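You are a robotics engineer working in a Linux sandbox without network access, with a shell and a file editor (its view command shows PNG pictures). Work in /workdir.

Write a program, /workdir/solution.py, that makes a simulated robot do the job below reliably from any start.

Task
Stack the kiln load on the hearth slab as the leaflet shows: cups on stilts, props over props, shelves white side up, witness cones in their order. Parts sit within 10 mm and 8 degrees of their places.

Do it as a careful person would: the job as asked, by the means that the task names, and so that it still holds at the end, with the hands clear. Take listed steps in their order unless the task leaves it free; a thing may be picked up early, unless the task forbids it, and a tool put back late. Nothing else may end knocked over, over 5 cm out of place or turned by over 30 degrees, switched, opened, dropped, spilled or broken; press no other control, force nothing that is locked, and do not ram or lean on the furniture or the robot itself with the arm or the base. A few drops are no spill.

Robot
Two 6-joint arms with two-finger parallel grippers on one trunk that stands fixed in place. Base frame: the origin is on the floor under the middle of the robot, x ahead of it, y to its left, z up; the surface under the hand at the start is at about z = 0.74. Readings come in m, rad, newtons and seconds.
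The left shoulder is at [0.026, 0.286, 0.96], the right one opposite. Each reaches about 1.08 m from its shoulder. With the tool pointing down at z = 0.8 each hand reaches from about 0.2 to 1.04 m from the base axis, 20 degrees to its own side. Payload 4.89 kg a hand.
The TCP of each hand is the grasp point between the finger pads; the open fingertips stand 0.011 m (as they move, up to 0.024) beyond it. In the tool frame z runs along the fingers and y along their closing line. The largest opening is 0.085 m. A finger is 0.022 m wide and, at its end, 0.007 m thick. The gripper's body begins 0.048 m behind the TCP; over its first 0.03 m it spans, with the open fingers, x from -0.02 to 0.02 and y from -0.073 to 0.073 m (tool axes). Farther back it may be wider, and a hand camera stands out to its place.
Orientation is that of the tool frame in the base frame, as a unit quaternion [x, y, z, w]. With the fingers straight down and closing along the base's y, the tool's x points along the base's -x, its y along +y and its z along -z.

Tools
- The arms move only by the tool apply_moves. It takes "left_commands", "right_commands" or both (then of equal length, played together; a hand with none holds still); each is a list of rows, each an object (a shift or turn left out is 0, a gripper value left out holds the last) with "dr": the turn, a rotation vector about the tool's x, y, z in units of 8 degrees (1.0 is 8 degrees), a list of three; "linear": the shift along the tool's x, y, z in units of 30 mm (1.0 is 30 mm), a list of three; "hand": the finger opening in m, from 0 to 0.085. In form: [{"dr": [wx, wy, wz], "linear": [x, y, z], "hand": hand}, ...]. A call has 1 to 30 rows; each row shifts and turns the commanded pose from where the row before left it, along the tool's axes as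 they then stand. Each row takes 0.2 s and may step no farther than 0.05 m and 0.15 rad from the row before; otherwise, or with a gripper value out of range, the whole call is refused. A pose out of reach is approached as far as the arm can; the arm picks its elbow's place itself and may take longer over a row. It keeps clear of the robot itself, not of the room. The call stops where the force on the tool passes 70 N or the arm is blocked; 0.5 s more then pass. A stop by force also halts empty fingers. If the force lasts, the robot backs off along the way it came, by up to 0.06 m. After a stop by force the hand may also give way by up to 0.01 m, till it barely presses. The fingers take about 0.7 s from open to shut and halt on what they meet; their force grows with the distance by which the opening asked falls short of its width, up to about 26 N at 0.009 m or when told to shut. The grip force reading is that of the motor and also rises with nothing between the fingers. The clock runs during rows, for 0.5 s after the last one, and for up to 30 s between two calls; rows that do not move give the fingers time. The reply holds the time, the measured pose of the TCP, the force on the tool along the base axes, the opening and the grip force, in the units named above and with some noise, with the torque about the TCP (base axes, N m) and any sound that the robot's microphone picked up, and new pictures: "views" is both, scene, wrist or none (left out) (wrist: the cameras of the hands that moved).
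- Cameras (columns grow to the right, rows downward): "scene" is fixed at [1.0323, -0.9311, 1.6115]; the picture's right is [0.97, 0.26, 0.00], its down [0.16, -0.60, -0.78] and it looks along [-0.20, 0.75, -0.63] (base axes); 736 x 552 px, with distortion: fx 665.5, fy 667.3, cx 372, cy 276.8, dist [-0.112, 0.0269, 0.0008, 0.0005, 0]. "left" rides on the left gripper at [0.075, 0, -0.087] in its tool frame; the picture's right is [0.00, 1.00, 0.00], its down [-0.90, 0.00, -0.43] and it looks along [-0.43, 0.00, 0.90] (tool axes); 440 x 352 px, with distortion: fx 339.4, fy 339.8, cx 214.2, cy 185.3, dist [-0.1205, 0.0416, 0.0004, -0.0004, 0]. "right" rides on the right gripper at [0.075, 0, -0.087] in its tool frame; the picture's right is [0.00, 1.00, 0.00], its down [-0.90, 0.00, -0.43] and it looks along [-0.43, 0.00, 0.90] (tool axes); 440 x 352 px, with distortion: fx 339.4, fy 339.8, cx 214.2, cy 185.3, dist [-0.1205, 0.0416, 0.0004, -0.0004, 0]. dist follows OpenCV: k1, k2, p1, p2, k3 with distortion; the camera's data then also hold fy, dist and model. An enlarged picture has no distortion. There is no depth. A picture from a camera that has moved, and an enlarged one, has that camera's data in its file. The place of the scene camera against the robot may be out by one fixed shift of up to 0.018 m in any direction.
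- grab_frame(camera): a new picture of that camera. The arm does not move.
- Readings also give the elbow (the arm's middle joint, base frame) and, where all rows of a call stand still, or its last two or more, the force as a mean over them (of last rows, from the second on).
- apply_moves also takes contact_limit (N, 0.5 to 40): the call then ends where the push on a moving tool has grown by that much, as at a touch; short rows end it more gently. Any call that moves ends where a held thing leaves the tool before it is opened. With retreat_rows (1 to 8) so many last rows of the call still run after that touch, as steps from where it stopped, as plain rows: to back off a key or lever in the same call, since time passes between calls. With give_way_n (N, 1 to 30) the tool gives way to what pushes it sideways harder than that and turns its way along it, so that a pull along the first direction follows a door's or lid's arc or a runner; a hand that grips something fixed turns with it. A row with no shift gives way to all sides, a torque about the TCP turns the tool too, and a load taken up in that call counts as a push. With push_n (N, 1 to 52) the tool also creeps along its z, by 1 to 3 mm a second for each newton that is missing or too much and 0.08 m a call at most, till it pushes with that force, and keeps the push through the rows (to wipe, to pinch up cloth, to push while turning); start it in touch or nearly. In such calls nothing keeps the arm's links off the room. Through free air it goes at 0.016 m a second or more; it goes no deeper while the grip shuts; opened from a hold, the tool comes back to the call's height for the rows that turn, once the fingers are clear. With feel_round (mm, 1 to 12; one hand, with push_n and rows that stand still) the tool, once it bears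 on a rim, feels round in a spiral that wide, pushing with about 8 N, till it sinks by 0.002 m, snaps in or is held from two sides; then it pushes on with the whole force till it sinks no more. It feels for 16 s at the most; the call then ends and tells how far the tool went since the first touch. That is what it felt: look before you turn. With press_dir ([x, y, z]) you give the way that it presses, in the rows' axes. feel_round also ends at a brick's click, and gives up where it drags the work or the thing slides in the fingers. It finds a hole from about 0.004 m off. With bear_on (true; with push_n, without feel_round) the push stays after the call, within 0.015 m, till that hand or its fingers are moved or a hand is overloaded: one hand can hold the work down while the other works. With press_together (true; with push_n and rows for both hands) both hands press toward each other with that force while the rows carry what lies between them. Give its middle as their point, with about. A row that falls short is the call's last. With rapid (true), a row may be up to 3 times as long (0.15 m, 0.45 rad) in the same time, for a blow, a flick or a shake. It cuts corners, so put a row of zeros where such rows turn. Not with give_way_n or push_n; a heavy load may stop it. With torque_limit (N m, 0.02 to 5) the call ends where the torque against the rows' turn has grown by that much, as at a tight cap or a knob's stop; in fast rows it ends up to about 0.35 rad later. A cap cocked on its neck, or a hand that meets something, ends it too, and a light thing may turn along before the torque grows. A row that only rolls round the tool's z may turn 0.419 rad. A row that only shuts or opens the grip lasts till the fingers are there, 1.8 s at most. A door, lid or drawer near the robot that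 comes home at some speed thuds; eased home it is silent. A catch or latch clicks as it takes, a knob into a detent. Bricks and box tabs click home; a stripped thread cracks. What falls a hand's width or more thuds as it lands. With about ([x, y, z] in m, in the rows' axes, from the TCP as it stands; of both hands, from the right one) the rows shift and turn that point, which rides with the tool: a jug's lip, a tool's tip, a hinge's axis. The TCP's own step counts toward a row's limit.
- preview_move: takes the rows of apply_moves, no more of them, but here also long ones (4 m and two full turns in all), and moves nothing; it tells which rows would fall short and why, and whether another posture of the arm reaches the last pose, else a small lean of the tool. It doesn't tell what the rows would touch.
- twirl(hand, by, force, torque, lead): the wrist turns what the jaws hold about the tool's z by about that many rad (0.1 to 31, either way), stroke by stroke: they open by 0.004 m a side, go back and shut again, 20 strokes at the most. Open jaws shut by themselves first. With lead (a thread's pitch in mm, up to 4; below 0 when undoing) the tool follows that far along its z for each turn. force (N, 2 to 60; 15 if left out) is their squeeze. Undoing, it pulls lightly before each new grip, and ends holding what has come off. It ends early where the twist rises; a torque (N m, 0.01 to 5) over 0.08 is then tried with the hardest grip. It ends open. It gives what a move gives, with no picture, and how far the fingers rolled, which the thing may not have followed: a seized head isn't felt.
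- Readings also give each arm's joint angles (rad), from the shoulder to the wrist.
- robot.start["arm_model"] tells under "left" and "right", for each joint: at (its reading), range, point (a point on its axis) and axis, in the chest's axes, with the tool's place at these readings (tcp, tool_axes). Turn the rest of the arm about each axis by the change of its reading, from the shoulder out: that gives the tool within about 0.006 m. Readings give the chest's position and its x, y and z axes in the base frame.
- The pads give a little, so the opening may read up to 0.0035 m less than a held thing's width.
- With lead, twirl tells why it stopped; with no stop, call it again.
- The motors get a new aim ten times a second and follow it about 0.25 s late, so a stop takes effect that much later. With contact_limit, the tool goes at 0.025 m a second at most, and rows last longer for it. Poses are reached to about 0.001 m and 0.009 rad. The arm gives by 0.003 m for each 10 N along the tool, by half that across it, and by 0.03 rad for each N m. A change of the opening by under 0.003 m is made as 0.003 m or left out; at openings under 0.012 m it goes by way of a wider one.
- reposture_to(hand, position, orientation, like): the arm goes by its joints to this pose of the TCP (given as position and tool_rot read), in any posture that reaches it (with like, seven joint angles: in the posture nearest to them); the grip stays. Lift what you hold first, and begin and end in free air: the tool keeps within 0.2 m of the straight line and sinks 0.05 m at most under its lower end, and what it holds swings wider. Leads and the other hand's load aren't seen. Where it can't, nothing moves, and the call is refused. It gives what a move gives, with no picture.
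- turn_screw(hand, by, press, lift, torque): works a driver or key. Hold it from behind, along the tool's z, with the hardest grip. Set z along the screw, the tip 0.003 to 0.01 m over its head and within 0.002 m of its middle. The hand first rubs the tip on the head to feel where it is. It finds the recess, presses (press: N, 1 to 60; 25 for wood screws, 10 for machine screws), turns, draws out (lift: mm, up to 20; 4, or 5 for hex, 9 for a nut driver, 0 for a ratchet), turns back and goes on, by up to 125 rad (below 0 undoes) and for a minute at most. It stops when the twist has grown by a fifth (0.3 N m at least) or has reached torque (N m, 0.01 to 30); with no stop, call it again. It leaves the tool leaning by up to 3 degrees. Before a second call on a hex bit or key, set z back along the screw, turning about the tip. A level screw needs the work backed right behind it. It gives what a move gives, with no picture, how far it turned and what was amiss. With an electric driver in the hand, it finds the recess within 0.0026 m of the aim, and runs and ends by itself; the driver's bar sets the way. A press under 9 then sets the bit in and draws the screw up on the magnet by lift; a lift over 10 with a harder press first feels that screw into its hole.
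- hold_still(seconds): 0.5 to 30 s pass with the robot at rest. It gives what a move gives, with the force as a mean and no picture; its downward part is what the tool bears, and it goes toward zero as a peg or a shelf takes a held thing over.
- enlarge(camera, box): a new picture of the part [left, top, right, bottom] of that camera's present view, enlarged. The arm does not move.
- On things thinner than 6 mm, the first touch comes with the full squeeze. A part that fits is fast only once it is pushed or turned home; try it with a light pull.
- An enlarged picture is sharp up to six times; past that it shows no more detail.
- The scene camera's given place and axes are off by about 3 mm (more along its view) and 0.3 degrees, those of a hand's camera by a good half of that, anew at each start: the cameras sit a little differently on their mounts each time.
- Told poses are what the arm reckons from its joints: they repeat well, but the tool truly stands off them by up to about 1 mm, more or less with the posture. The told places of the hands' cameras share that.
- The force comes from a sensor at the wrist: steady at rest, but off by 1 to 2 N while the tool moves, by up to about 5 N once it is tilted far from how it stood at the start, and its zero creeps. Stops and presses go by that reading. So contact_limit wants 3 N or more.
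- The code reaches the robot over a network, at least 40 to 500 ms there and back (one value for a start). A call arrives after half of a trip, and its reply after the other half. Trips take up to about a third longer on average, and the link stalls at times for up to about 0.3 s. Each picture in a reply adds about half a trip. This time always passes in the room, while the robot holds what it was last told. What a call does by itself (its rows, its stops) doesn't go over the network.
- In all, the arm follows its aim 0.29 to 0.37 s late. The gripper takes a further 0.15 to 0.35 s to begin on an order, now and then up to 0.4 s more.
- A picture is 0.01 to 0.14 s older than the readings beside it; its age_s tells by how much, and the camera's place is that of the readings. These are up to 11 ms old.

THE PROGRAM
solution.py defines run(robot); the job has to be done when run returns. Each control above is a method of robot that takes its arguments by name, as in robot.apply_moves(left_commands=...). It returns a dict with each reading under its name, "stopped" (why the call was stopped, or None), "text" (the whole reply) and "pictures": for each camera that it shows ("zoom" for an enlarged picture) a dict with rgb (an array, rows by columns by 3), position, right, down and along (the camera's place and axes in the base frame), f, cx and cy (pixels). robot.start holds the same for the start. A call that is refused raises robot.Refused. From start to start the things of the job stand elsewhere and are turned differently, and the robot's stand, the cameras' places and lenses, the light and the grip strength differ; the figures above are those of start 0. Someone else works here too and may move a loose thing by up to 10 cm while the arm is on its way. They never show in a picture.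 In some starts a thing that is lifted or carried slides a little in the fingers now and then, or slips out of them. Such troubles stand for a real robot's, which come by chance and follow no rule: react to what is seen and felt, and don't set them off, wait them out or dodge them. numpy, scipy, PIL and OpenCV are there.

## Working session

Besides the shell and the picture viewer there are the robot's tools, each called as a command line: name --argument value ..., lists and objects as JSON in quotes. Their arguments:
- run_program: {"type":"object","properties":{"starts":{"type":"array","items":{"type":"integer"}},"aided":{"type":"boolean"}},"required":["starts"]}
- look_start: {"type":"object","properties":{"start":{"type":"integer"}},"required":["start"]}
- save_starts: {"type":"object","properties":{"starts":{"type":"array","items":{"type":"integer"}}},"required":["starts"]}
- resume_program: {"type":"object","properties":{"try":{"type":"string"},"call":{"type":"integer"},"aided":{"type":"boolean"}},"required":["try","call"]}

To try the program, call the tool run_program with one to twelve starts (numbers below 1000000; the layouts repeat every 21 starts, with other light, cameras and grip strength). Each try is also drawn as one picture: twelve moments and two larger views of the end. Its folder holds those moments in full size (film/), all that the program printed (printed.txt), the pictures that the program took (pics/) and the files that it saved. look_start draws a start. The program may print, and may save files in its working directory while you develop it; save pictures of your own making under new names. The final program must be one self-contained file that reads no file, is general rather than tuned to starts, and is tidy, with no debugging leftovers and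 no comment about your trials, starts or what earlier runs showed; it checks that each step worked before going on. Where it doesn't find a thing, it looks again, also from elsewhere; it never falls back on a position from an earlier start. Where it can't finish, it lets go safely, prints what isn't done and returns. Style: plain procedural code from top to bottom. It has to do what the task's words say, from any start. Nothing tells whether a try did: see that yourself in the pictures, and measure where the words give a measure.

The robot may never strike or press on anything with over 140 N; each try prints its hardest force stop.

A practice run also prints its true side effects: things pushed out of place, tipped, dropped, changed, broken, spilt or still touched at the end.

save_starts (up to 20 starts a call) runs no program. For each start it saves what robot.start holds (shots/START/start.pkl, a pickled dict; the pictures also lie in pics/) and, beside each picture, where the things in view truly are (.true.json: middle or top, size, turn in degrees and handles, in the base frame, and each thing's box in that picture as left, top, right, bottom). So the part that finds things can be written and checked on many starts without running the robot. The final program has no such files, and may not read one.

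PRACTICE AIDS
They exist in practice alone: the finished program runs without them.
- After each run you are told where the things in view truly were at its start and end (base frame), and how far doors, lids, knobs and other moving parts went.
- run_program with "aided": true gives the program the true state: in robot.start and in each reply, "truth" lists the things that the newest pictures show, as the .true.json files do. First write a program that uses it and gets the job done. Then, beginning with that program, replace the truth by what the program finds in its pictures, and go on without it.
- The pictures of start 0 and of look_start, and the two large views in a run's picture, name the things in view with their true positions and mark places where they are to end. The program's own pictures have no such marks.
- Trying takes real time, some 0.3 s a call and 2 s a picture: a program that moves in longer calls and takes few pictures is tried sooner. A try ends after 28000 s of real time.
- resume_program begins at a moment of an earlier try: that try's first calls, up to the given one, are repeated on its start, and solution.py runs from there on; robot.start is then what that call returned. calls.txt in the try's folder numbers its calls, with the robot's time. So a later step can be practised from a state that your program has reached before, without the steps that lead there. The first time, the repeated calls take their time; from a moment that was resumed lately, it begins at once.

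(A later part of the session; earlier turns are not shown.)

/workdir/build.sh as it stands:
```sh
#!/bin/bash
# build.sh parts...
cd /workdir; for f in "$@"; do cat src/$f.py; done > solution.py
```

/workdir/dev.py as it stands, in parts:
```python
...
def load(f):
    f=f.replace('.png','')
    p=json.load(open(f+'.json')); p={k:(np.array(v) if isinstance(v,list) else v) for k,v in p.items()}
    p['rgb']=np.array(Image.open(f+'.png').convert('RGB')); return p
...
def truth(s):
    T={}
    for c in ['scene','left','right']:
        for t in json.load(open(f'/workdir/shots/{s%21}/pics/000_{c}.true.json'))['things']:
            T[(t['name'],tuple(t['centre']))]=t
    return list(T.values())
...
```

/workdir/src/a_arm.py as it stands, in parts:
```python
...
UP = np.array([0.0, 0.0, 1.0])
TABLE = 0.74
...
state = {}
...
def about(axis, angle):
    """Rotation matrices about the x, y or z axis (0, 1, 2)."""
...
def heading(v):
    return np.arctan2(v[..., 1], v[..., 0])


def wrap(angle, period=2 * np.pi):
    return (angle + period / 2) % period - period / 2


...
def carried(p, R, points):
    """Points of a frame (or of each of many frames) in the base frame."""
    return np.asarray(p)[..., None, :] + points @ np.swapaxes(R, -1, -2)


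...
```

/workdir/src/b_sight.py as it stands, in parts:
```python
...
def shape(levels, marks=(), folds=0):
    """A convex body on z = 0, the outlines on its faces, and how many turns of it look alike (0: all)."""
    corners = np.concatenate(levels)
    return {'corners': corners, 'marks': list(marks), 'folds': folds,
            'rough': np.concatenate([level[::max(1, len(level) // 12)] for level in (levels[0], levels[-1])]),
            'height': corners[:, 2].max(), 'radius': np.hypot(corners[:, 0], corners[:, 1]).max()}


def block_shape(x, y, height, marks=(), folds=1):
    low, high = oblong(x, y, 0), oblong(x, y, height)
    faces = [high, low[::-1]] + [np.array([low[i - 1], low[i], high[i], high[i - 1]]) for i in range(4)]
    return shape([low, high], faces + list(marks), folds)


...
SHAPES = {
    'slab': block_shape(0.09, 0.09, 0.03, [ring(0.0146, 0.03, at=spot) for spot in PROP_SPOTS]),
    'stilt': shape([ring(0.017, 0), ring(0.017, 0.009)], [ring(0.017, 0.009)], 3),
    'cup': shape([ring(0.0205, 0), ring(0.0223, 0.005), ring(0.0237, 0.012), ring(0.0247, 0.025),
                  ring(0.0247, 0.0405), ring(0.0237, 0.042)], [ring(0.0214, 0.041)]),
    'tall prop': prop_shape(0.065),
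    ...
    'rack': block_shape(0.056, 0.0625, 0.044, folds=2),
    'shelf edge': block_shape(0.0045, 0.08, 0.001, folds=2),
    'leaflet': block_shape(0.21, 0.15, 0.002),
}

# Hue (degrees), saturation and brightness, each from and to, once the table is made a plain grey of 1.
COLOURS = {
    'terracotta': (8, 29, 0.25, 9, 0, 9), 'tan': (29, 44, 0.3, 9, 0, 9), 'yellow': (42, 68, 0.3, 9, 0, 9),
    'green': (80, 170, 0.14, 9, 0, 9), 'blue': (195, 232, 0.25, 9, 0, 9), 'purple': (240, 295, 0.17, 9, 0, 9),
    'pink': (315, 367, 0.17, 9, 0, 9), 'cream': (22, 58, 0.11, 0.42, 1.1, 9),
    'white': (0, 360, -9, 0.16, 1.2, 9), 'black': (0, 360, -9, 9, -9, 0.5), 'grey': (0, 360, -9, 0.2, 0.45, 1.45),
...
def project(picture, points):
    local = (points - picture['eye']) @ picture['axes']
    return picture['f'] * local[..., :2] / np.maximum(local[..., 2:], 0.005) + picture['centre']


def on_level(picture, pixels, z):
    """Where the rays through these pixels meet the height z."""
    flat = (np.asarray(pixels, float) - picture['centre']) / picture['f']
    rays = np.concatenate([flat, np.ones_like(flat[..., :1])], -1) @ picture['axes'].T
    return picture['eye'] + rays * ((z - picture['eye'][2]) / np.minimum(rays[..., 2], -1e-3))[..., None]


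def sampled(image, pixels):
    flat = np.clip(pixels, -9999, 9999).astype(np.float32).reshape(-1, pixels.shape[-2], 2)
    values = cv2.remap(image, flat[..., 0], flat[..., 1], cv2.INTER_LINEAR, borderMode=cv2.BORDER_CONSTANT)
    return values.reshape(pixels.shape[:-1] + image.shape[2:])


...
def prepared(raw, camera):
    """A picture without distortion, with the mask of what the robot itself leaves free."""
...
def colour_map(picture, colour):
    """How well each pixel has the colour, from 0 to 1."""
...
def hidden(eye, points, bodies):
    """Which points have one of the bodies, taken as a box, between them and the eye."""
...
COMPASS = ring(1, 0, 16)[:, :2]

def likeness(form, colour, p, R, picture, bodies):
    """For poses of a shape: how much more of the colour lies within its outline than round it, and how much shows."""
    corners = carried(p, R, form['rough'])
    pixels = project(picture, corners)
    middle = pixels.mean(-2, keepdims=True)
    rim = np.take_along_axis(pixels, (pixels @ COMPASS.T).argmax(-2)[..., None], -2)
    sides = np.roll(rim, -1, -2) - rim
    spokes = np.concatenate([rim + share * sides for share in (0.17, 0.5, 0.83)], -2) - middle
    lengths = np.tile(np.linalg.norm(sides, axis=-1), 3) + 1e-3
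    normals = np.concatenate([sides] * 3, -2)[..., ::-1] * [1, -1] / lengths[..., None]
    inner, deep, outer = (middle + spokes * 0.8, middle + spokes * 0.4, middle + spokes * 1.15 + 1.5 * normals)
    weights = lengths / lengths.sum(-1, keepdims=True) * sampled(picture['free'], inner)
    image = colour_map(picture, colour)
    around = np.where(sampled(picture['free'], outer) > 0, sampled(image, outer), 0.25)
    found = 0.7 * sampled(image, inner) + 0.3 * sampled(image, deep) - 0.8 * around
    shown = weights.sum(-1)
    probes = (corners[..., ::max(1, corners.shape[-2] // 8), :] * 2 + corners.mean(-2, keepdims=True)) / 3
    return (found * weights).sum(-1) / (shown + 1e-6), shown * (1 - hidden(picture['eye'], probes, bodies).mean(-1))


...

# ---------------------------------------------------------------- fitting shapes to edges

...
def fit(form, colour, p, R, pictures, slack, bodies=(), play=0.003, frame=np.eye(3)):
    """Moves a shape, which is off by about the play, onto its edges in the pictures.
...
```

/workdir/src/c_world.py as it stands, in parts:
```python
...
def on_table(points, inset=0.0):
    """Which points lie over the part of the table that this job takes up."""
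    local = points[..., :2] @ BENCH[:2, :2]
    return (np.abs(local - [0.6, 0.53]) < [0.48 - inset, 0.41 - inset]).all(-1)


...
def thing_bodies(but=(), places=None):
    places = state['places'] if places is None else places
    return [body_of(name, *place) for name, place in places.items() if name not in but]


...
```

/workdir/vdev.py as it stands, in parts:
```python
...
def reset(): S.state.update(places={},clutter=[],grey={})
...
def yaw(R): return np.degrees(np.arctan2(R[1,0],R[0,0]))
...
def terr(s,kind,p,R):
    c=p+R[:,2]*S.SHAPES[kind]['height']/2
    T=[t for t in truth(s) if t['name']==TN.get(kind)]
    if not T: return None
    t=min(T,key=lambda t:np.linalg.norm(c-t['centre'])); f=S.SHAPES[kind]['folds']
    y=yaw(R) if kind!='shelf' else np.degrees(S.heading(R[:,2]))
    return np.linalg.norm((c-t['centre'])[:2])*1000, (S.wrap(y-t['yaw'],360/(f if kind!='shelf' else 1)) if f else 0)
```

run_program --starts '[32,33,34,35,36,37,38,39,40,41]'

```text
start 32: the program ran to its end; ended at 23 s after 9 calls; force stops 0; side effects: none; picture: runs/025_start32/film.png
truly, at the start (base frame, m): hearth slab middle [0.82, 0.041, 0.755], turned -44.0 degrees; tall kiln prop middle [0.749, 0.187, 0.772], turned 94.0 degrees; short kiln prop middle [0.651, 0.085, 0.765], turned 141.0 degrees; tall kiln prop middle [0.959, -0.03, 0.772], turned 12.0 degrees; short kiln prop middle [0.519, 0.069, 0.765], turned -23.0 degrees; tall kiln prop middle [0.616, 0.193, 0.772], turned 121.0 degrees; short kiln prop middle [0.558, -0.092, 0.765], turned 164.0 degrees; kiln stilt middle [0.425, 0.06, 0.746], turned -68.0 degrees; chalky espresso cup middle [0.717, -0.186, 0.761], turned -113.0 degrees; kiln stilt middle [0.722, 0.3, 0.746],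 turned 180.0 degrees; chalky espresso cup middle [0.688, 0.382, 0.761], turned 89.0 degrees; kiln shelf middle [0.99, -0.146, 0.826], turned 135.0 degrees; kiln shelf middle [1.027, -0.176, 0.826], turned 135.0 degrees; cone holder middle [0.626, -0.016, 0.746], turned -37.0 degrees; witness cone middle [0.67, -0.074, 0.76], turned -82.0 degrees; witness cone middle [0.876, -0.299, 0.76], turned -102.0 degrees
truly, at the end (base frame, m): hearth slab middle [0.82, 0.041, 0.755], turned -44.0 degrees; tall kiln prop middle [0.749, 0.187, 0.772], turned 94.0 degrees; short kiln prop middle [0.651, 0.085, 0.765], turned 141.0 degrees; tall kiln prop middle [0.959, -0.03, 0.772], turned 12.0 degrees; short kiln prop middle [0.519, 0.069, 0.765], turned -23.0 degrees; tall kiln prop middle [0.616, 0.193, 0.772], turned 121.0 degrees; short kiln prop middle [0.558, -0.092, 0.765], turned 164.0 degrees; kiln stilt middle [0.425, 0.06, 0.746], turned -68.0 degrees; chalky espresso cup middle [0.717, -0.186, 0.761], turned -113.0 degrees; kiln stilt middle [0.722, 0.3, 0.746], turned 180.0 degrees; chalky espresso cup middle [0.688, 0.382, 0.761], turned 89.0 degrees; kiln shelf middle [0.99, -0.146, 0.826], turned 135.0 degrees; kiln shelf middle [1.027, -0.176, 0.826], turned 135.0 degrees; cone holder middle [0.626, -0.016, 0.746], turned -37.0 degrees; witness cone middle [0.67, -0.074, 0.76], turned -82.0 degrees; witness cone middle [0.876, -0.299, 0.76], turned -102.0 degrees
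cpu 0.5

start 33: the program ran to its end; ended at 23 s after 9 calls; force stops 0; side effects: none; picture: runs/025_start33/film.png
truly, at the start (base frame, m): hearth slab middle [0.795, 0.059, 0.755], turned -31.0 degrees; tall kiln prop middle [0.734, 0.32, 0.772], turned 137.0 degrees; short kiln prop middle [0.462, 0.157, 0.765], turned -154.0 degrees; tall kiln prop middle [0.588, 0.143, 0.772], turned -44.0 degrees; short kiln prop middle [0.611, 0.255, 0.765], turned -170.0 degrees; tall kiln prop middle [0.735, 0.398, 0.772], turned -28.0 degrees; short kiln prop middle [0.611, 0.337, 0.765], turned -93.0 degrees; kiln stilt middle [0.583, 0.206, 0.746], turned 49.0 degrees; chalky espresso cup middle [0.557, -0.057, 0.761], turned 158.0 degrees; kiln stilt middle [0.504, 0.067, 0.746], turned -1.0 degrees; chalky espresso cup middle [0.68, -0.105, 0.761], turned 28.0 degrees; kiln shelf middle [1.022, -0.139, 0.826], turned 0.0 degrees; kiln shelf middle [1.054, -0.175, 0.826], turned 0.0 degrees; cone holder middle [0.748, -0.319, 0.746], turned 38.0 degrees; witness cone middle [0.886, -0.106, 0.76], turned 93.0 degrees; witness cone middle [0.606, -0.165, 0.76], turned 150.0 degrees
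truly, at the end (base frame, m): hearth slab middle [0.795, 0.059, 0.755], turned -31.0 degrees; tall kiln prop middle [0.734, 0.32, 0.772], turned 137.0 degrees; short kiln prop middle [0.462, 0.157, 0.765], turned -154.0 degrees; tall kiln prop middle [0.588, 0.143, 0.772], turned -44.0 degrees; short kiln prop middle [0.611, 0.255, 0.765], turned -170.0 degrees; tall kiln prop middle [0.735, 0.398, 0.772], turned -28.0 degrees; short kiln prop middle [0.611, 0.337, 0.765], turned -93.0 degrees; kiln stilt middle [0.583, 0.206, 0.746], turned 49.0 degrees; chalky espresso cup middle [0.557, -0.057, 0.761], turned 158.0 degrees; kiln stilt middle [0.504, 0.067, 0.746], turned -1.0 degrees; chalky espresso cup middle [0.68, -0.105, 0.761], turned 28.0 degrees; kiln shelf middle [1.022, -0.139, 0.826], turned 0.0 degrees; kiln shelf middle [1.054, -0.175, 0.826], turned 0.0 degrees; cone holder middle [0.748, -0.319, 0.746], turned 38.0 degrees; witness cone middle [0.886, -0.106, 0.76], turned 93.0 degrees; witness cone middle [0.606, -0.165, 0.76], turned 150.0 degrees
cpu 0.5

start 34: the program ran to its end; ended at 25 s after 9 calls; force stops 0; side effects: none; picture: runs/025_start34/film.png
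truly, at the start (base frame, m): hearth slab middle [0.803, 0.031, 0.755], turned -45.0 degrees; tall kiln prop middle [0.667, -0.008, 0.772], turned -81.0 degrees; short kiln prop middle [0.521, 0.012, 0.765], turned 91.0 degrees; tall kiln prop middle [0.703, 0.26, 0.772], turned -110.0 degrees; short kiln prop middle [0.511, 0.181, 0.765], turned 31.0 degrees; tall kiln prop middle [0.596, 0.085, 0.772], turned 26.0 degrees; short kiln prop middle [0.663, 0.308, 0.765], turned 74.0 degrees; kiln stilt middle [0.569, -0.053, 0.746], turned 179.0 degrees; chalky espresso cup middle [0.626, -0.103, 0.761], turned -22.0 degrees; kiln stilt middle [0.667, 0.128, 0.746], turned 13.0 degrees; chalky espresso cup middle [0.488, -0.079, 0.761], turned 114.0 degrees; kiln shelf middle [1.012, -0.15, 0.826], turned 0.0 degrees; kiln shelf middle [1.055, -0.173, 0.826], turned 0.0 degrees; cone holder middle [0.625, 0.201, 0.746], turned 175.0 degrees; witness cone middle [0.928, -0.073, 0.76], turned -43.0 degrees; witness cone middle [0.803, -0.275, 0.76], turned -136.0 degrees
truly, at the end (base frame, m): hearth slab middle [0.803, 0.031, 0.755], turned -45.0 degrees; tall kiln prop middle [0.667, -0.008, 0.772], turned -81.0 degrees; short kiln prop middle [0.521, 0.012, 0.765], turned 91.0 degrees; tall kiln prop middle [0.703, 0.26, 0.772], turned -110.0 degrees; short kiln prop middle [0.511, 0.181, 0.765], turned 31.0 degrees; tall kiln prop middle [0.596, 0.085, 0.772], turned 26.0 degrees; short kiln prop middle [0.663, 0.308, 0.765], turned 74.0 degrees; kiln stilt middle [0.569, -0.053, 0.746], turned 179.0 degrees; chalky espresso cup middle [0.626, -0.103, 0.761], turned -22.0 degrees; kiln stilt middle [0.667, 0.128, 0.746], turned 13.0 degrees; chalky espresso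 cup middle [0.488, -0.079, 0.761], turned 114.0 degrees; kiln shelf middle [1.012, -0.15, 0.826], turned 0.0 degrees; kiln shelf middle [1.055, -0.173, 0.826], turned 0.0 degrees; cone holder middle [0.625, 0.201, 0.746], turned 175.0 degrees; witness cone middle [0.928, -0.073, 0.76], turned -43.0 degrees; witness cone middle [0.803, -0.275, 0.76], turned -136.0 degrees
cpu 0.5

start 35: the program ran to its end; ended at 28 s after 9 calls; force stops 0; side effects: none; picture: runs/025_start35/film.png
truly, at the start (base frame, m): hearth slab middle [0.806, 0.028, 0.755], turned -45.0 degrees; tall kiln prop middle [0.667, -0.028, 0.772], turned -44.0 degrees; short kiln prop middle [0.748, 0.305, 0.765], turned 108.0 degrees; tall kiln prop middle [0.7, 0.238, 0.772], turned -103.0 degrees; short kiln prop middle [0.481, 0.144, 0.765], turned -165.0 degrees; tall kiln prop middle [0.508, 0.185, 0.772], turned -43.0 degrees; short kiln prop middle [0.68, 0.177, 0.765], turned 148.0 degrees; kiln stilt middle [0.654, -0.113, 0.746], turned 68.0 degrees; chalky espresso cup middle [0.614, 0.193, 0.761], turned -143.0 degrees; kiln stilt middle [0.579, -0.078, 0.746], turned 135.0 degrees; chalky espresso cup middle [0.635, 0.11, 0.761], turned 43.0 degrees; kiln shelf middle [1.006, -0.155, 0.826], turned 135.0 degrees; kiln shelf middle [1.037, -0.192, 0.826], turned 135.0 degrees; cone holder middle [0.725, -0.092, 0.746], turned -54.0 degrees; witness cone middle [0.62, -0.153, 0.76], turned -129.0 degrees; witness cone middle [0.674, -0.163, 0.76], turned 15.0 degrees
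truly, at the end (base frame, m): hearth slab middle [0.806, 0.028, 0.755], turned -45.0 degrees; tall kiln prop middle [0.667, -0.028, 0.772], turned -44.0 degrees; short kiln prop middle [0.748, 0.305, 0.765], turned 108.0 degrees; tall kiln prop middle [0.7, 0.238, 0.772], turned -103.0 degrees; short kiln prop middle [0.481, 0.144, 0.765], turned -165.0 degrees; tall kiln prop middle [0.508, 0.185, 0.772], turned -43.0 degrees; short kiln prop middle [0.68, 0.177, 0.765], turned 148.0 degrees; kiln stilt middle [0.654, -0.113, 0.746], turned 68.0 degrees; chalky espresso cup middle [0.614, 0.193, 0.761], turned -143.0 degrees; kiln stilt middle [0.579, -0.078, 0.746], turned 135.0 degrees; chalky espresso cup middle [0.635, 0.11, 0.761], turned 43.0 degrees; kiln shelf middle [1.006, -0.155, 0.826], turned 135.0 degrees; kiln shelf middle [1.037, -0.192, 0.826], turned 135.0 degrees; cone holder middle [0.725, -0.092, 0.746], turned -54.0 degrees; witness cone middle [0.62, -0.153, 0.76], turned -129.0 degrees; witness cone middle [0.674, -0.163, 0.76], turned 15.0 degrees
cpu 0.5

start 36: the program ran to its end; ended at 22 s after 9 calls; force stops 0; side effects: none; picture: runs/025_start36/film.png
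truly, at the start (base frame, m): hearth slab middle [0.807, 0.013, 0.755], turned -45.0 degrees; tall kiln prop middle [0.633, -0.116, 0.772], turned 50.0 degrees; short kiln prop middle [0.739, -0.163, 0.765], turned 155.0 degrees; tall kiln prop middle [0.552, 0.258, 0.772], turned 50.0 degrees; short kiln prop middle [0.646, 0.138, 0.765], turned 107.0 degrees; tall kiln prop middle [0.583, 0.124, 0.772], turned 9.0 degrees; short kiln prop middle [0.618, 0.294, 0.765], turned 143.0 degrees; kiln stilt middle [0.76, 0.159, 0.746], turned -167.0 degrees; chalky espresso cup middle [0.508, 0.085, 0.761], turned -14.0 degrees; kiln stilt middle [0.573, 0.047, 0.746], turned 57.0 degrees; chalky espresso cup middle [0.703, 0.421, 0.761], turned 154.0 degrees; kiln shelf middle [1.022, -0.121, 0.826], turned 135.0 degrees; kiln shelf middle [1.053, -0.158, 0.826], turned 135.0 degrees; cone holder middle [0.603, -0.042, 0.746], turned 103.0 degrees; witness cone middle [0.939, -0.186, 0.76], turned 128.0 degrees; witness cone middle [0.87, -0.332, 0.76], turned 178.0 degrees
truly, at the end (base frame, m): hearth slab middle [0.807, 0.013, 0.755], turned -45.0 degrees; tall kiln prop middle [0.633, -0.116, 0.772], turned 50.0 degrees; short kiln prop middle [0.739, -0.163, 0.765], turned 155.0 degrees; tall kiln prop middle [0.552, 0.258, 0.772], turned 50.0 degrees; short kiln prop middle [0.646, 0.138, 0.765], turned 107.0 degrees; tall kiln prop middle [0.583, 0.124, 0.772], turned 9.0 degrees; short kiln prop middle [0.618, 0.294, 0.765], turned 143.0 degrees; kiln stilt middle [0.76, 0.159, 0.746], turned -167.0 degrees; chalky espresso cup middle [0.508, 0.085, 0.761], turned -14.0 degrees; kiln stilt middle [0.573, 0.047, 0.746], turned 57.0 degrees; chalky espresso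 cup middle [0.703, 0.421, 0.761], turned 154.0 degrees; kiln shelf middle [1.022, -0.121, 0.826], turned 135.0 degrees; kiln shelf middle [1.053, -0.158, 0.826], turned 135.0 degrees; cone holder middle [0.603, -0.042, 0.746], turned 103.0 degrees; witness cone middle [0.939, -0.186, 0.76], turned 128.0 degrees; witness cone middle [0.87, -0.332, 0.76], turned 178.0 degrees
cpu 0.5

start 37: the program ran to its end; ended at 28 s after 9 calls; force stops 0; side effects: none; picture: runs/025_start37/film.png
truly, at the start (base frame, m): hearth slab middle [0.751, 0.006, 0.755], turned -136.0 degrees; tall kiln prop middle [0.627, 0.302, 0.772], turned 139.0 degrees; short kiln prop middle [0.659, 0.366, 0.765], turned -138.0 degrees; tall kiln prop middle [0.776, 0.377, 0.772], turned 140.0 degrees; short kiln prop middle [0.619, 0.071, 0.765], turned -124.0 degrees; tall kiln prop middle [0.644, 0.251, 0.772], turned -113.0 degrees; short kiln prop middle [0.492, 0.117, 0.765], turned 101.0 degrees; kiln stilt middle [0.612, 0.195, 0.746], turned 149.0 degrees; chalky espresso cup middle [0.542, -0.099, 0.761], turned 33.0 degrees; kiln stilt middle [0.593, 0.128, 0.746], turned -61.0 degrees; chalky espresso cup middle [0.713, 0.202, 0.761], turned -152.0 degrees; kiln shelf middle [1.032, -0.14, 0.826], turned 0.0 degrees; kiln shelf middle [1.056, -0.182, 0.826], turned 0.0 degrees; cone holder middle [0.701, -0.214, 0.746], turned -42.0 degrees; witness cone middle [0.817, -0.213, 0.76], turned 38.0 degrees; witness cone middle [0.761, -0.152, 0.76], turned 71.0 degrees
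truly, at the end (base frame, m): hearth slab middle [0.751, 0.006, 0.755], turned -136.0 degrees; tall kiln prop middle [0.627, 0.302, 0.772], turned 139.0 degrees; short kiln prop middle [0.659, 0.366, 0.765], turned -138.0 degrees; tall kiln prop middle [0.776, 0.377, 0.772], turned 140.0 degrees; short kiln prop middle [0.619, 0.071, 0.765], turned -124.0 degrees; tall kiln prop middle [0.644, 0.251, 0.772], turned -113.0 degrees; short kiln prop middle [0.492, 0.117, 0.765], turned 101.0 degrees; kiln stilt middle [0.612, 0.195, 0.746], turned 149.0 degrees; chalky espresso cup middle [0.542, -0.099, 0.761], turned 33.0 degrees; kiln stilt middle [0.593, 0.128, 0.746], turned -61.0 degrees; chalky espresso cup middle [0.713, 0.202, 0.761], turned -152.0 degrees; kiln shelf middle [1.032, -0.14, 0.826], turned 0.0 degrees; kiln shelf middle [1.056, -0.182, 0.826], turned 0.0 degrees; cone holder middle [0.701, -0.214, 0.746], turned -42.0 degrees; witness cone middle [0.817, -0.213, 0.76], turned 38.0 degrees; witness cone middle [0.761, -0.152, 0.76], turned 71.0 degrees
cpu 0.6

start 38: the program ran to its end; ended at 25 s after 9 calls; force stops 0; side effects: none; picture: runs/025_start38/film.png
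truly, at the start (base frame, m): hearth slab middle [0.806, 0.028, 0.755], turned -45.0 degrees; tall kiln prop middle [0.63, -0.094, 0.772], turned -150.0 degrees; short kiln prop middle [0.682, 0.154, 0.765], turned 26.0 degrees; tall kiln prop middle [0.55, 0.218, 0.772], turned 169.0 degrees; short kiln prop middle [0.659, -0.022, 0.765], turned 59.0 degrees; tall kiln prop middle [0.777, 0.359, 0.772], turned -108.0 degrees; short kiln prop middle [0.647, 0.226, 0.765], turned 155.0 degrees; kiln stilt middle [0.566, -0.029, 0.746], turned 28.0 degrees; chalky espresso cup middle [0.601, 0.05, 0.761], turned 67.0 degrees; kiln stilt middle [0.488, 0.154, 0.746], turned 106.0 degrees; chalky espresso cup middle [0.674, 0.384, 0.761], turned 172.0 degrees; kiln shelf middle [0.976, -0.079, 0.826], turned 135.0 degrees; kiln shelf middle [1.0, -0.121, 0.826], turned 135.0 degrees; cone holder middle [0.702, -0.166, 0.746], turned 39.0 degrees; witness cone middle [0.812, -0.217, 0.76], turned -104.0 degrees; witness cone middle [0.496, 0.047, 0.76], turned -114.0 degrees
truly, at the end (base frame, m): hearth slab middle [0.806, 0.028, 0.755], turned -45.0 degrees; tall kiln prop middle [0.63, -0.094, 0.772], turned -150.0 degrees; short kiln prop middle [0.682, 0.154, 0.765], turned 26.0 degrees; tall kiln prop middle [0.55, 0.218, 0.772], turned 169.0 degrees; short kiln prop middle [0.659, -0.022, 0.765], turned 59.0 degrees; tall kiln prop middle [0.777, 0.359, 0.772], turned -108.0 degrees; short kiln prop middle [0.647, 0.226, 0.765], turned 155.0 degrees; kiln stilt middle [0.566, -0.029, 0.746], turned 28.0 degrees; chalky espresso cup middle [0.601, 0.05, 0.761], turned 67.0 degrees; kiln stilt middle [0.488, 0.154, 0.746], turned 106.0 degrees; chalky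 espresso cup middle [0.674, 0.384, 0.761], turned 172.0 degrees; kiln shelf middle [0.976, -0.079, 0.826], turned 135.0 degrees; kiln shelf middle [1.0, -0.121, 0.826], turned 135.0 degrees; cone holder middle [0.702, -0.166, 0.746], turned 39.0 degrees; witness cone middle [0.812, -0.217, 0.76], turned -104.0 degrees; witness cone middle [0.496, 0.047, 0.76], turned -114.0 degrees
cpu 0.5

start 39: the program ran to its end; ended at 23 s after 9 calls; force stops 0; side effects: none; picture: runs/025_start39/film.png
truly, at the start (base frame, m): hearth slab middle [0.848, -0.005, 0.755], turned -36.0 degrees; tall kiln prop middle [0.713, 0.177, 0.772], turned 156.0 degrees; short kiln prop middle [0.775, -0.125, 0.765], turned 138.0 degrees; tall kiln prop middle [0.759, 0.152, 0.772], turned 101.0 degrees; short kiln prop middle [0.804, 0.321, 0.765], turned 143.0 degrees; tall kiln prop middle [0.739, 0.083, 0.772], turned 117.0 degrees; short kiln prop middle [0.624, 0.015, 0.765], turned 160.0 degrees; kiln stilt middle [0.584, -0.06, 0.746], turned -137.0 degrees; chalky espresso cup middle [0.684, 0.31, 0.761], turned -24.0 degrees; kiln stilt middle [0.469, 0.129, 0.746], turned 140.0 degrees; chalky espresso cup middle [0.616, 0.205, 0.761], turned -152.0 degrees; kiln shelf middle [1.051, -0.164, 0.826], turned 135.0 degrees; kiln shelf middle [1.093, -0.188, 0.826], turned 135.0 degrees; cone holder middle [0.816, -0.259, 0.746], turned -28.0 degrees; witness cone middle [0.782, -0.191, 0.76], turned 85.0 degrees; witness cone middle [0.686, -0.144, 0.76], turned 135.0 degrees
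truly, at the end (base frame, m): hearth slab middle [0.848, -0.005, 0.755], turned -36.0 degrees; tall kiln prop middle [0.713, 0.177, 0.772], turned 156.0 degrees; short kiln prop middle [0.775, -0.125, 0.765], turned 138.0 degrees; tall kiln prop middle [0.759, 0.152, 0.772], turned 101.0 degrees; short kiln prop middle [0.804, 0.321, 0.765], turned 143.0 degrees; tall kiln prop middle [0.739, 0.083, 0.772], turned 117.0 degrees; short kiln prop middle [0.624, 0.015, 0.765], turned 160.0 degrees; kiln stilt middle [0.584, -0.06, 0.746], turned -137.0 degrees; chalky espresso cup middle [0.684, 0.31, 0.761], turned -24.0 degrees; kiln stilt middle [0.469, 0.129, 0.746], turned 140.0 degrees; chalky espresso cup middle [0.616, 0.205, 0.761], turned -152.0 degrees; kiln shelf middle [1.051, -0.164, 0.826], turned 135.0 degrees; kiln shelf middle [1.093, -0.188, 0.826], turned 135.0 degrees; cone holder middle [0.816, -0.259, 0.746], turned -28.0 degrees; witness cone middle [0.782, -0.191, 0.76], turned 85.0 degrees; witness cone middle [0.686, -0.144, 0.76], turned 135.0 degrees
cpu 0.4

start 40: the program ran to its end; ended at 24 s after 9 calls; force stops 0; side effects: none; picture: runs/025_start40/film.png
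truly, at the start (base frame, m): hearth slab middle [0.812, 0.043, 0.755], turned -41.0 degrees; tall kiln prop middle [0.603, 0.268, 0.772], turned 61.0 degrees; short kiln prop middle [0.665, -0.173, 0.765], turned 110.0 degrees; tall kiln prop middle [0.619, 0.013, 0.772], turned 48.0 degrees; short kiln prop middle [0.679, 0.236, 0.765], turned 98.0 degrees; tall kiln prop middle [0.669, 0.114, 0.772], turned -153.0 degrees; short kiln prop middle [0.838, 0.375, 0.765], turned 94.0 degrees; kiln stilt middle [0.73, 0.157, 0.746], turned 52.0 degrees; chalky espresso cup middle [0.599, 0.154, 0.761], turned -16.0 degrees; kiln stilt middle [0.506, 0.058, 0.746], turned -30.0 degrees; chalky espresso cup middle [0.499, 0.196, 0.761], turned -106.0 degrees; kiln shelf middle [1.004, -0.131, 0.826], turned 135.0 degrees; kiln shelf middle [1.038, -0.165, 0.826], turned 135.0 degrees; cone holder middle [0.779, -0.207, 0.746], turned 108.0 degrees; witness cone middle [0.706, -0.1, 0.76], turned 143.0 degrees; witness cone middle [0.566, 0.011, 0.76], turned -136.0 degrees
truly, at the end (base frame, m): hearth slab middle [0.812, 0.043, 0.755], turned -41.0 degrees; tall kiln prop middle [0.603, 0.268, 0.772], turned 61.0 degrees; short kiln prop middle [0.665, -0.173, 0.765], turned 110.0 degrees; tall kiln prop middle [0.619, 0.013, 0.772], turned 48.0 degrees; short kiln prop middle [0.679, 0.236, 0.765], turned 98.0 degrees; tall kiln prop middle [0.669, 0.114, 0.772], turned -153.0 degrees; short kiln prop middle [0.838, 0.375, 0.765], turned 94.0 degrees; kiln stilt middle [0.73, 0.157, 0.746], turned 52.0 degrees; chalky espresso cup middle [0.599, 0.154, 0.761], turned -16.0 degrees; kiln stilt middle [0.506, 0.058, 0.746], turned -30.0 degrees; chalky espresso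 cup middle [0.499, 0.196, 0.761], turned -106.0 degrees; kiln shelf middle [1.004, -0.131, 0.826], turned 135.0 degrees; kiln shelf middle [1.038, -0.165, 0.826], turned 135.0 degrees; cone holder middle [0.779, -0.207, 0.746], turned 108.0 degrees; witness cone middle [0.706, -0.1, 0.76], turned 143.0 degrees; witness cone middle [0.566, 0.011, 0.76], turned -136.0 degrees
cpu 0.5

start 41: the program ran to its end; ended at 22 s after 9 calls; force stops 0; side effects: none; picture: runs/025_start41/film.png
truly, at the start (base frame, m): hearth slab middle [0.804, 0.035, 0.755], turned -38.0 degrees; tall kiln prop middle [0.697, 0.235, 0.772], turned -61.0 degrees; short kiln prop middle [0.508, 0.185, 0.765], turned 135.0 degrees; tall kiln prop middle [0.745, 0.192, 0.772], turned 130.0 degrees; short kiln prop middle [0.658, -0.014, 0.765], turned 160.0 degrees; tall kiln prop middle [0.764, 0.389, 0.772], turned -29.0 degrees; short kiln prop middle [0.609, 0.347, 0.765], turned 75.0 degrees; kiln stilt middle [0.493, 0.087, 0.746], turned -2.0 degrees; chalky espresso cup middle [0.526, -0.009, 0.761], turned 94.0 degrees; kiln stilt middle [0.584, 0.075, 0.746], turned 73.0 degrees; chalky espresso cup middle [0.683, -0.119, 0.761], turned -87.0 degrees; kiln shelf middle [1.02, -0.111, 0.826], turned 135.0 degrees; kiln shelf middle [1.056, -0.143, 0.826], turned 135.0 degrees; cone holder middle [0.583, 0.225, 0.746], turned 75.0 degrees; witness cone middle [0.811, -0.239, 0.76], turned 51.0 degrees; witness cone middle [0.599, -0.102, 0.76], turned -4.0 degrees
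truly, at the end (base frame, m): hearth slab middle [0.804, 0.035, 0.755], turned -38.0 degrees; tall kiln prop middle [0.697, 0.235, 0.772], turned -61.0 degrees; short kiln prop middle [0.508, 0.185, 0.765], turned 135.0 degrees; tall kiln prop middle [0.745, 0.192, 0.772], turned 130.0 degrees; short kiln prop middle [0.658, -0.014, 0.765], turned 160.0 degrees; tall kiln prop middle [0.764, 0.389, 0.772], turned -29.0 degrees; short kiln prop middle [0.609, 0.347, 0.765], turned 75.0 degrees; kiln stilt middle [0.493, 0.087, 0.746], turned -2.0 degrees; chalky espresso cup middle [0.526, -0.009, 0.761], turned 94.0 degrees; kiln stilt middle [0.584, 0.075, 0.746], turned 73.0 degrees; chalky espresso cup middle [0.683, -0.119, 0.761], turned -87.0 degrees; kiln shelf middle [1.02, -0.111, 0.826], turned 135.0 degrees; kiln shelf middle [1.056, -0.143, 0.826], turned 135.0 degrees; cone holder middle [0.583, 0.225, 0.746], turned 75.0 degrees; witness cone middle [0.811, -0.239, 0.76], turned 51.0 degrees; witness cone middle [0.599, -0.102, 0.76], turned -4.0 degrees
cpu 0.4
```

```bash
cd /workdir && python3 - <<'E'
s=open('src/b_sight.py').read()
a=s.index("def likeness("); b=s.index("# ---------------------------------------------------------------- fitting shapes")
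new='''def likeness(form, colour, p, R, picture, bodies, blur):
    """For poses of a shape: how much more of the colour lies within its outline than round it, and how much shows."""
    corners = carried(p, R, form['rough'])
    pixels = project(picture, corners)
    middle = pixels.mean(-2, keepdims=True)
    rim = np.take_along_axis(pixels, (pixels @ COMPASS.T).argmax(-2)[..., None], -2)
    sides = np.roll(rim, -1, -2) - rim
    spokes = np.concatenate([rim + share * sides for share in (0.17, 0.5, 0.83)], -2) - middle
    lengths = np.tile(np.linalg.norm(sides, axis=-1), 3) + 1e-3
    normals = np.concatenate([sides] * 3, -2)[..., ::-1] * [1, -1] / lengths[..., None]
    inner = middle + spokes * (1 - blur) - 0.7 * normals
    outer = middle + spokes * (1 + blur) + 2 * normals
    weights = lengths / lengths.sum(-1, keepdims=True) * sampled(picture['free'], inner)
    image = colour_map(picture, colour)
    around = np.where(sampled(picture['free'], outer) > 0, sampled(image, outer), 0.25)
    found = 0.65 * sampled(image, inner) + 0.35 * sampled(image, middle + spokes * 0.5) - 0.8 * around
    shown = weights.sum(-1)
    probes = (corners[..., ::max(1, corners.shape[-2] // 8), :] * 2 + corners.mean(-2, keepdims=True)) / 3
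    return (found * weights).sum(-1) / (shown + 1e-6), shown * (1 - hidden(picture['eye'], probes, bodies).mean(-1))


def support(form, colour, p, R, pictures, bodies, blur=0.1):
    """The likeness over all the pictures that show the poses well, with that of any pieces that go with the shape."""
    total, weight = 0.0, 0.3
    for picture in pictures:
        found, shown = likeness(form, colour, p, R, picture, bodies, blur)
        total, weight = total + found * shown ** 3, weight + shown ** 3
    pieces = [support(piece, tint, p + R @ at, R, pictures, bodies, 6 * blur - 0.1)
              for piece, tint, at in form.get('pieces', ())]
    return np.mean([total / weight] + pieces, axis=0)


def search(form, colour, pictures, bodies, level=TABLE, lean=np.eye(3), most=6):
    """The likeliest places, turns and supports of a shape that rests at that level, leaning like that."""
    chance = np.random.default_rng(0)
    corners = form['rough'] @ lean.T
    middle, size = corners.mean(0), np.ptp(corners, axis=0)[:2].max() / 2
    rest = level - corners[:, 2].min()

    def poses(x):
        turn = about(2, x[:, 2])
        return np.c_[x[:, :2], np.full(len(x), rest)] - turn @ (middle * [1, 1, 0]), turn @ lean

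    spots = np.concatenate([on_level(picture, np.argwhere(colour_map(picture, colour) * picture['free'] > 0.6)[:, ::-1],
                                     rest + middle[2])[:, :2] for picture in pictures])
    spots = np.unique(np.round(spots[on_table(spots)] / 0.005), axis=0) * 0.005
    if len(spots) == 0:
        return []
    count = min(6000, 6 * len(spots))
    x = np.c_[chance.permutation(spots)[np.arange(count) % len(spots)], chance.uniform(-np.pi, np.pi, count)]
    for reach in (0.3, 0.25, 0.2, 0.15, 0.1, 0.07, 0.05, 0.03, 0.02, 0.0):
        scores = support(form, colour, *poses(x), pictures, bodies, min(0.2, 0.03 + reach))
        best = []
        while len(best) < most + 40 * reach and scores.max() > -9:
            k = scores.argmax()
            best.append((x[k], scores[k]))
            scores[np.linalg.norm(x[:, :2] - x[k, :2], axis=1) < min(size, 0.025)] = -9
        x = np.repeat([found for found, _ in best], 48, axis=0)
        x += (chance.normal(0, reach, x.shape) * [size, size, 2] * chance.uniform(0, 1.3, x.shape)
              * (np.arange(len(x)) % 48 > 0)[:, None])
    return [(p, R, score) for p, R, (_, score) in zip(*poses(x[::48]), best) if score > 0.1]


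'''
s=s[:a]+new+s[b:]
s=s.replace("""    'shelf edge': block_shape(0.0045, 0.08, 0.001, folds=2),
""","")
s=s.replace("""
# Hue (degrees)""","""RACK_SLOTS = [np.array([x, 0.0, 0.086]) for x in (-0.024, 0.024)]
SHAPES['rack']['pieces'] = [(block_shape(0.0045, 0.08, 0.001), 'sand', slot + 0.079 * UP) for slot in RACK_SLOTS]

# Hue (degrees)""")
s=s.replace("'cream': (22, 58, 0.11, 0.42, 1.1, 9),","'cream': (22, 58, 0.11, 0.44, 1.1, 9), 'sand': (22, 58, 0.2, 0.6, 1.15, 9),")
open('src/b_sight.py','w').write(s)
E
./build.sh a_arm b_sight c_world z_t z_dev
cat >> vdev.py <<'E'
def recorded(d,upto=999):
    """all whole pictures of a recorded try, in order"""
    L=pickle.load(open(d+'/log.pkl','rb')); out=[]
    for n,r in enumerate(L[:upto]):
        for cam in r.get('pictures',[]):
            if cam in ('left','right'):
                S.state['reply']=r; out.append(S.prepared(load(f'{d}/pics/{n:03d}_{cam}'),cam))
    return out
def survey(s):
    reset(); d=glob.glob(f'/workdir/runs/02[45]_start{s+21}')[0]
    L=pickle.load(open(d+'/log.pkl','rb')); F=sorted(glob.glob(d+'/pics/*_right.png'))[1:]; R=[r for r in L[1:] if r.get('pictures')]
    out=[]
    for f,r in zip(F,R): S.state['reply']=r; out.append(S.prepared(load(f),'right'))
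    return out
E
cat > tmp/t1.py <<'E'
from vdev import *
import time
FLAT=np.array([.01,.01,.0005,0,0,.3])
for s in range(21):
    P=survey(s); t=time.time(); o='%2d'%s
    r=S.search(S.SHAPES['slab'],'cream',P,[],most=2); p,R,sc=r[0]
    f=sorted([S.fit(S.SHAPES['slab'],'cream',p,R@S.about(2,k*np.pi/2),P,FLAT,play=.006) for k in range(4)],key=lambda x:-x[2])
    o+=' slab %.2f/%.2f q %.2f/%.2f err %s'%(sc,r[-1][2],f[0][2],f[1][2],np.round(terr(s,'slab',*f[0][:2]),1))
    r=S.search(S.SHAPES['leaflet'],'white',P,[],lean=S.LEAFLET_LEAN,most=2); p,R,sc=r[0]
    p1,R1,q,v=S.fit(S.SHAPES['leaflet'],'white',p,R,P,np.array([.03,.03,.002,.01,.01,.2]),play=.01)
    o+=' | leaf %.2f %s %.0f q %.2f moved %.0f'%(sc,(p1@S.BENCH).round(3),yaw(R1),q,1000*np.linalg.norm(p-p1))
    r=S.search(S.SHAPES['rack'],'tan',P,[],most=2); p,R,sc=r[0]
    T=np.array([t['centre'] for t in truth(s) if 'shelf' in t['name']])
    o+=' | rack %.2f/%.2f %s %.1f  %.1fs'%(sc,r[-1][2],((p-T.mean(0))[:2]*1000).round(),S.wrap(yaw(R)-np.degrees(S.heading(T[1]-T[0])),180),time.time()-t)
    print(o)
E
python3 - < tmp/t1.py
```

```text
 0 slab 0.76/0.54 q 0.85/0.79 err [ 0.8 -0.3] | leaf 0.39 [0.881 0.899 0.873] 120 q 0.17 moved 20 | rack 0.77/0.67 [-3. -4.] 0.1  3.1s
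 1 slab 0.74/0.46 q 0.86/0.80 err [2.6 0.4] | leaf 0.45 [0.864 0.937 0.872] 130 q 0.17 moved 9 | rack 0.63/0.60 [-10. -11.] 0.6  2.8s
 2 slab 0.81/0.52 q 0.87/0.80 err [1.3 0. ] | leaf 0.43 [0.895 0.946 0.873] 137 q 0.13 moved 10 | rack 0.75/0.66 [-3. -4.] 0.6  2.8s
 3 slab 0.78/0.52 q 0.87/0.80 err [0.1 0.2] | leaf 0.43 [0.886 0.942 0.871] 130 q 0.19 moved 7 | rack 0.68/0.61 [-9. -5.] -0.5  2.9s
 4 slab 0.76/0.55 q 0.91/0.84 err [ 0.8 -0.1] | leaf 0.43 [0.877 0.955 0.871] 137 q 0.26 moved 8 | rack 0.74/0.63 [-6. -0.] -0.9  2.8s
 5 slab 0.75/0.52 q 0.81/0.74 err [0.7 0.2] | leaf 0.43 [0.885 0.949 0.871] 132 q 0.21 moved 4 | rack 0.58/0.47 [-5. -5.] 0.1  2.8s
 6 slab 0.76/0.49 q 0.89/0.82 err [1.9 0.1] | leaf 0.41 [0.916 0.873 0.873] 117 q 0.12 moved 9 | rack 0.70/0.63 [-6. -4.] 0.1  2.9s
 7 slab 0.68/0.46 q 0.84/0.78 err [2.  0.1] | leaf 0.44 [0.646 0.782 0.872] -180 q 0.23 moved 18 | rack 0.74/0.66 [-3. -5.] 0.8  2.9s
 8 slab 0.81/0.54 q 0.79/0.73 err [2.2 0.4] | leaf 0.35 [0.911 0.952 0.873] 136 q 0.11 moved 15 | rack 0.74/0.63 [-1. -1.] -0.3  2.9s
 9 slab 0.78/0.51 q 0.87/0.80 err [4.2 0.3] | leaf 0.43 [0.869 0.932 0.873] 131 q 0.16 moved 12 | rack 0.68/0.59 [-8. -7.] -0.3  2.9s
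10 slab 0.72/0.49 q 0.85/0.78 err [0.8 0.5] | leaf 0.37 [0.842 0.901 0.873] 119 q 0.14 moved 3 | rack 0.71/0.66 [-5. -3.] -0.4  2.9s
11 slab 0.74/0.56 q 0.85/0.78 err [2.3 0.2] | leaf 0.41 [0.904 0.938 0.872] 134 q 0.17 moved 8 | rack 0.63/0.49 [-1. -3.] -0.0  2.9s
12 slab 0.75/0.47 q 0.91/0.84 err [ 1.1 -0.2] | leaf 0.46 [0.871 0.945 0.872] 132 q 0.21 moved 6 | rack 0.76/0.66 [-0. -2.] 0.5  2.8s
13 slab 0.80/0.49 q 0.81/0.75 err [ 6.2 -0.5] | leaf 0.41 [1.021 0.991 0.873] -153 q 0.11 moved 14 | rack 0.65/0.57 [-4. -9.] -0.1  2.9s
14 slab 0.73/0.49 q 0.90/0.83 err [ 2. -0.] | leaf 0.44 [0.87  0.945 0.872] 128 q 0.12 moved 7 | rack 0.74/0.60 [-5. -2.] 0.2  2.9s
15 slab 0.77/0.47 q 0.88/0.80 err [3.8 0.1] | leaf 0.39 [0.849 0.908 0.873] 119 q 0.15 moved 21 | rack 0.70/0.58 [-1. -6.] 0.1  2.8s
16 slab 0.65/0.57 q 0.87/0.80 err [3.8 0.3] | leaf 0.39 [0.849 0.906 0.872] 121 q 0.15 moved 18 | rack 0.64/0.54 [-3. -5.] -0.5  2.9s
17 slab 0.75/0.42 q 0.87/0.81 err [ 3.2 -0.1] | leaf 0.45 [0.65  0.786 0.872] -179 q 0.23 moved 26 | rack 0.70/0.66 [ 1. -2.] 0.1  2.9s
18 slab 0.79/0.46 q 0.88/0.81 err [1.2 0.5] | leaf 0.40 [0.926 0.908 0.872] 120 q 0.17 moved 9 | rack 0.60/0.46 [ -6. -10.] 0.3  2.9s
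19 slab 0.74/0.44 q 0.87/0.80 err [1.3 0.5] | leaf 0.39 [0.883 0.959 0.873] 138 q 0.25 moved 11 | rack 0.71/0.59 [-3. -1.] 0.2  2.8s
20 slab 0.75/0.52 q 0.86/0.79 err [1.3 0.2] | leaf 0.54 [0.532 0.792 0.872] -42 q 0.83 moved 4 | rack 0.73/0.66 [-5. -8.] -0.0  2.8s
```

```bash
cd /workdir && python3 - <<'E'
s=open('src/b_sight.py').read()
s=s.replace("def search(form, colour, pictures, bodies, level=TABLE, lean=np.eye(3), most=6):","def search(form, colour, pictures, bodies, most=6, level=TABLE, lean=np.eye(3), turns=(-np.pi, np.pi)):")
s=s.replace("chance.uniform(-np.pi, np.pi, count)]","chance.uniform(*turns, count)]")
s=s.replace("< min(size, 0.025)] = -9","< 0.5 * size + 0.007] = -9")
s=s.replace("x += (chance.normal(0, reach, x.shape) * [size, size, 2]","x += (chance.normal(0, reach, x.shape) * [size, size, np.ptp(turns) / 3]")
open('src/b_sight.py','w').write(s)
E
./build.sh a_arm b_sight c_world z_t z_dev
cat > tmp/t1.py <<'E'
from vdev import *
import time
for s in range(21):
    P=survey(s); t=time.time(); o='%2d'%s
    r=S.search(S.SHAPES['leaflet'],'white',P,[],lean=S.LEAFLET_LEAN,most=2,turns=(-1.4,-.2)); p,R,sc=r[0]
    p1,R1,q,v=S.fit(S.SHAPES['leaflet'],'white',p,R,P,np.array([.03,.03,.002,.01,.01,.2]),play=.012)
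    o+=' | leaf %.2f/%.2f %s %.0f q %.2f moved %.0f'%(sc,r[-1][2],(p1@S.BENCH).round(3),yaw(R1),q,1000*np.linalg.norm(p-p1))
    r=S.search(S.SHAPES['rack'],'tan',P,[],most=2); p,R,sc=r[0]
    T=np.array([t['centre'] for t in truth(s) if 'shelf' in t['name']])
    o+=' | rack %.2f/%.2f'%(sc,r[-1][2])
    pl={'rack':(p,R)}
    for n,slot in zip(('first shelf','second shelf'),S.RACK_SLOTS): pl[n]=(p+R@(slot-[.0045,0,0]),R@S.ON_EDGE)
    for n in ('first shelf','second shelf'):
        p1,R1,q,v=S.fit(S.SHAPES['shelf'],None,*pl[n],P,np.array([.005,.02,.001,.002,.02,.03]),S.thing_bodies([n],pl),play=.008,frame=R)
        pl[n]=p1,R1; c=p1+R1[:,2]*.0045; e=min((c-T),key=np.linalg.norm)
        o+=' | %s q %.2f v %.2f tilt %.1f'%((e@R*1000).round(),q,v,np.degrees(R1[2,2]))
    print(o)
E
python3 - < tmp/t1.py
```

```text
 0 | leaf 0.44/0.40 [0.55  0.806 0.874] -46 q 0.78 moved 3 | rack 0.77/0.51 | [ 1.  1. -0.] q 0.84 v 0.88 tilt -0.2 | [0. 0. 0.] q 0.83 v 0.88 tilt -0.1
 1 | leaf 0.37/0.33 [0.607 0.888 0.872] -79 q 0.21 moved 3 | rack 0.60/0.59 | [  0. -14.  -1.] q 0.53 v 0.89 tilt 0.0 | [ 0. -2. -1.] q 0.81 v 0.88 tilt 0.2
 2 | leaf 0.52/0.40 [0.527 0.792 0.874] -44 q 0.87 moved 6 | rack 0.75/0.54 | [-0. -0.  0.] q 0.85 v 0.89 tilt 0.0 | [ 0.  1. -0.] q 0.82 v 0.89 tilt 0.1
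 3 | leaf 0.38/0.31 [0.565 0.809 0.87 ] -43 q 0.85 moved 12 | rack 0.66/0.58 | [ 1.  0. -1.] q 0.86 v 0.88 tilt -0.1 | [ 0. -0. -2.] q 0.80 v 0.88 tilt 0.0
 4 | leaf 0.39/0.36 [0.599 0.802 0.873] -47 q 0.84 moved 4 | rack 0.74/0.64 | [-1.  1. -0.] q 0.89 v 0.88 tilt -0.0 | [-2.  1. -0.] q 0.90 v 0.88 tilt 0.1
 5 | leaf 0.32/0.31 [0.55  0.806 0.879] -45 q 0.77 moved 15 | rack 0.57/0.47 | [1. 3. 3.] q 0.82 v 0.88 tilt -0.1 | [1. 4. 3.] q 0.79 v 0.89 tilt 0.0
 6 | leaf 0.43/0.40 [0.518 0.775 0.876] -37 q 0.87 moved 6 | rack 0.70/0.51 | [-1. -2.  1.] q 0.86 v 0.88 tilt -0.0 | [-1. -2.  1.] q 0.87 v 0.89 tilt -0.1
 7 | leaf 0.45/0.31 [0.581 0.81  0.873] -45 q 0.83 moved 4 | rack 0.73/0.52 | [ 2.  0. -1.] q 0.85 v 0.83 tilt -0.1 | [ 1. -1. -1.] q 0.84 v 0.88 tilt 0.0
 8 | leaf 0.38/0.37 [0.124 0.887 0.872] -99 q 0.07 moved 23 | rack 0.74/0.51 | [ 1. -1. -0.] q 0.79 v 0.88 tilt 0.0 | [ 1. -3. -1.] q 0.78 v 0.88 tilt 0.5
 9 | leaf 0.41/0.35 [0.552 0.807 0.871] -44 q 0.82 moved 4 | rack 0.68/0.50 | [ 2.  4. -2.] q 0.81 v 0.88 tilt -0.0 | [ 1.  3. -1.] q 0.81 v 0.89 tilt 0.2
10 | leaf 0.33/0.31 [0.614 0.883 0.873] -44 q 0.14 moved 5 | rack 0.71/0.59 | [-0. -1. -2.] q 0.82 v 0.87 tilt -0.5 | [-1. -1. -1.] q 0.79 v 1.00 tilt -0.4
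11 | leaf 0.48/0.34 [0.554 0.807 0.871] -47 q 0.84 moved 7 | rack 0.61/0.52 | [ 2. -1. -3.] q 0.84 v 0.87 tilt 0.1 | [ 2. -2. -2.] q 0.81 v 0.88 tilt 0.2
12 | leaf 0.44/0.31 [0.551 0.807 0.875] -45 q 0.92 moved 6 | rack 0.79/0.62 | [-2.  1. -0.] q 0.86 v 0.88 tilt -0.1 | [-1.  1. -0.] q 0.85 v 0.88 tilt 0.1
13 | leaf 0.42/0.36 [0.544 0.799 0.873] -48 q 0.82 moved 8 | rack 0.64/0.48 | [ 0. -4. -0.] q 0.80 v 0.88 tilt -0.3 | [ 0. -4. -1.] q 0.80 v 0.88 tilt -0.1
14 | leaf 0.36/0.35 [0.562 0.779 0.872] -55 q 0.30 moved 11 | rack 0.74/0.62 | [-1. -1. -1.] q 0.86 v 0.88 tilt -0.1 | [-1. -1. -2.] q 0.89 v 0.88 tilt 0.2
15 | leaf 0.42/0.32 [0.555 0.809 0.872] -45 q 0.81 moved 8 | rack 0.65/0.49 | [-4.  2. -1.] q 0.67 v 0.88 tilt -0.3 | [-4.  4. -2.] q 0.64 v 0.88 tilt 0.4
16 | leaf 0.52/0.40 [0.544 0.802 0.876] -46 q 0.85 moved 9 | rack 0.64/0.54 | [-3.  1.  2.] q 0.85 v 0.88 tilt -0.1 | [-4.  1.  2.] q 0.85 v 0.84 tilt -0.1
17 | leaf 0.43/0.26 [0.552 0.807 0.875] -45 q 0.82 moved 9 | rack 0.67/0.51 | [-2.  1.  1.] q 0.85 v 0.87 tilt -0.2 | [-2.  6.  1.] q 0.67 v 0.87 tilt 0.3
18 | leaf 0.47/0.43 [0.599 0.808 0.876] -45 q 0.91 moved 5 | rack 0.68/0.46 | [ 1. -1.  1.] q 0.82 v 0.89 tilt 0.2 | [-0. -0.  1.] q 0.85 v 0.88 tilt 0.0
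19 | leaf 0.41/0.37 [0.606 0.804 0.873] -45 q 0.85 moved 6 | rack 0.71/0.52 | [ 1. -0. -2.] q 0.82 v 0.88 tilt -0.0 | [ 1. -0. -1.] q 0.83 v 0.89 tilt 0.2
20 | leaf 0.51/0.41 [0.532 0.792 0.872] -42 q 0.83 moved 2 | rack 0.73/0.64 | [-1.  1. -1.] q 0.85 v 0.88 tilt -0.1 | [-2.  0. -1.] q 0.86 v 0.88 tilt 0.1
```

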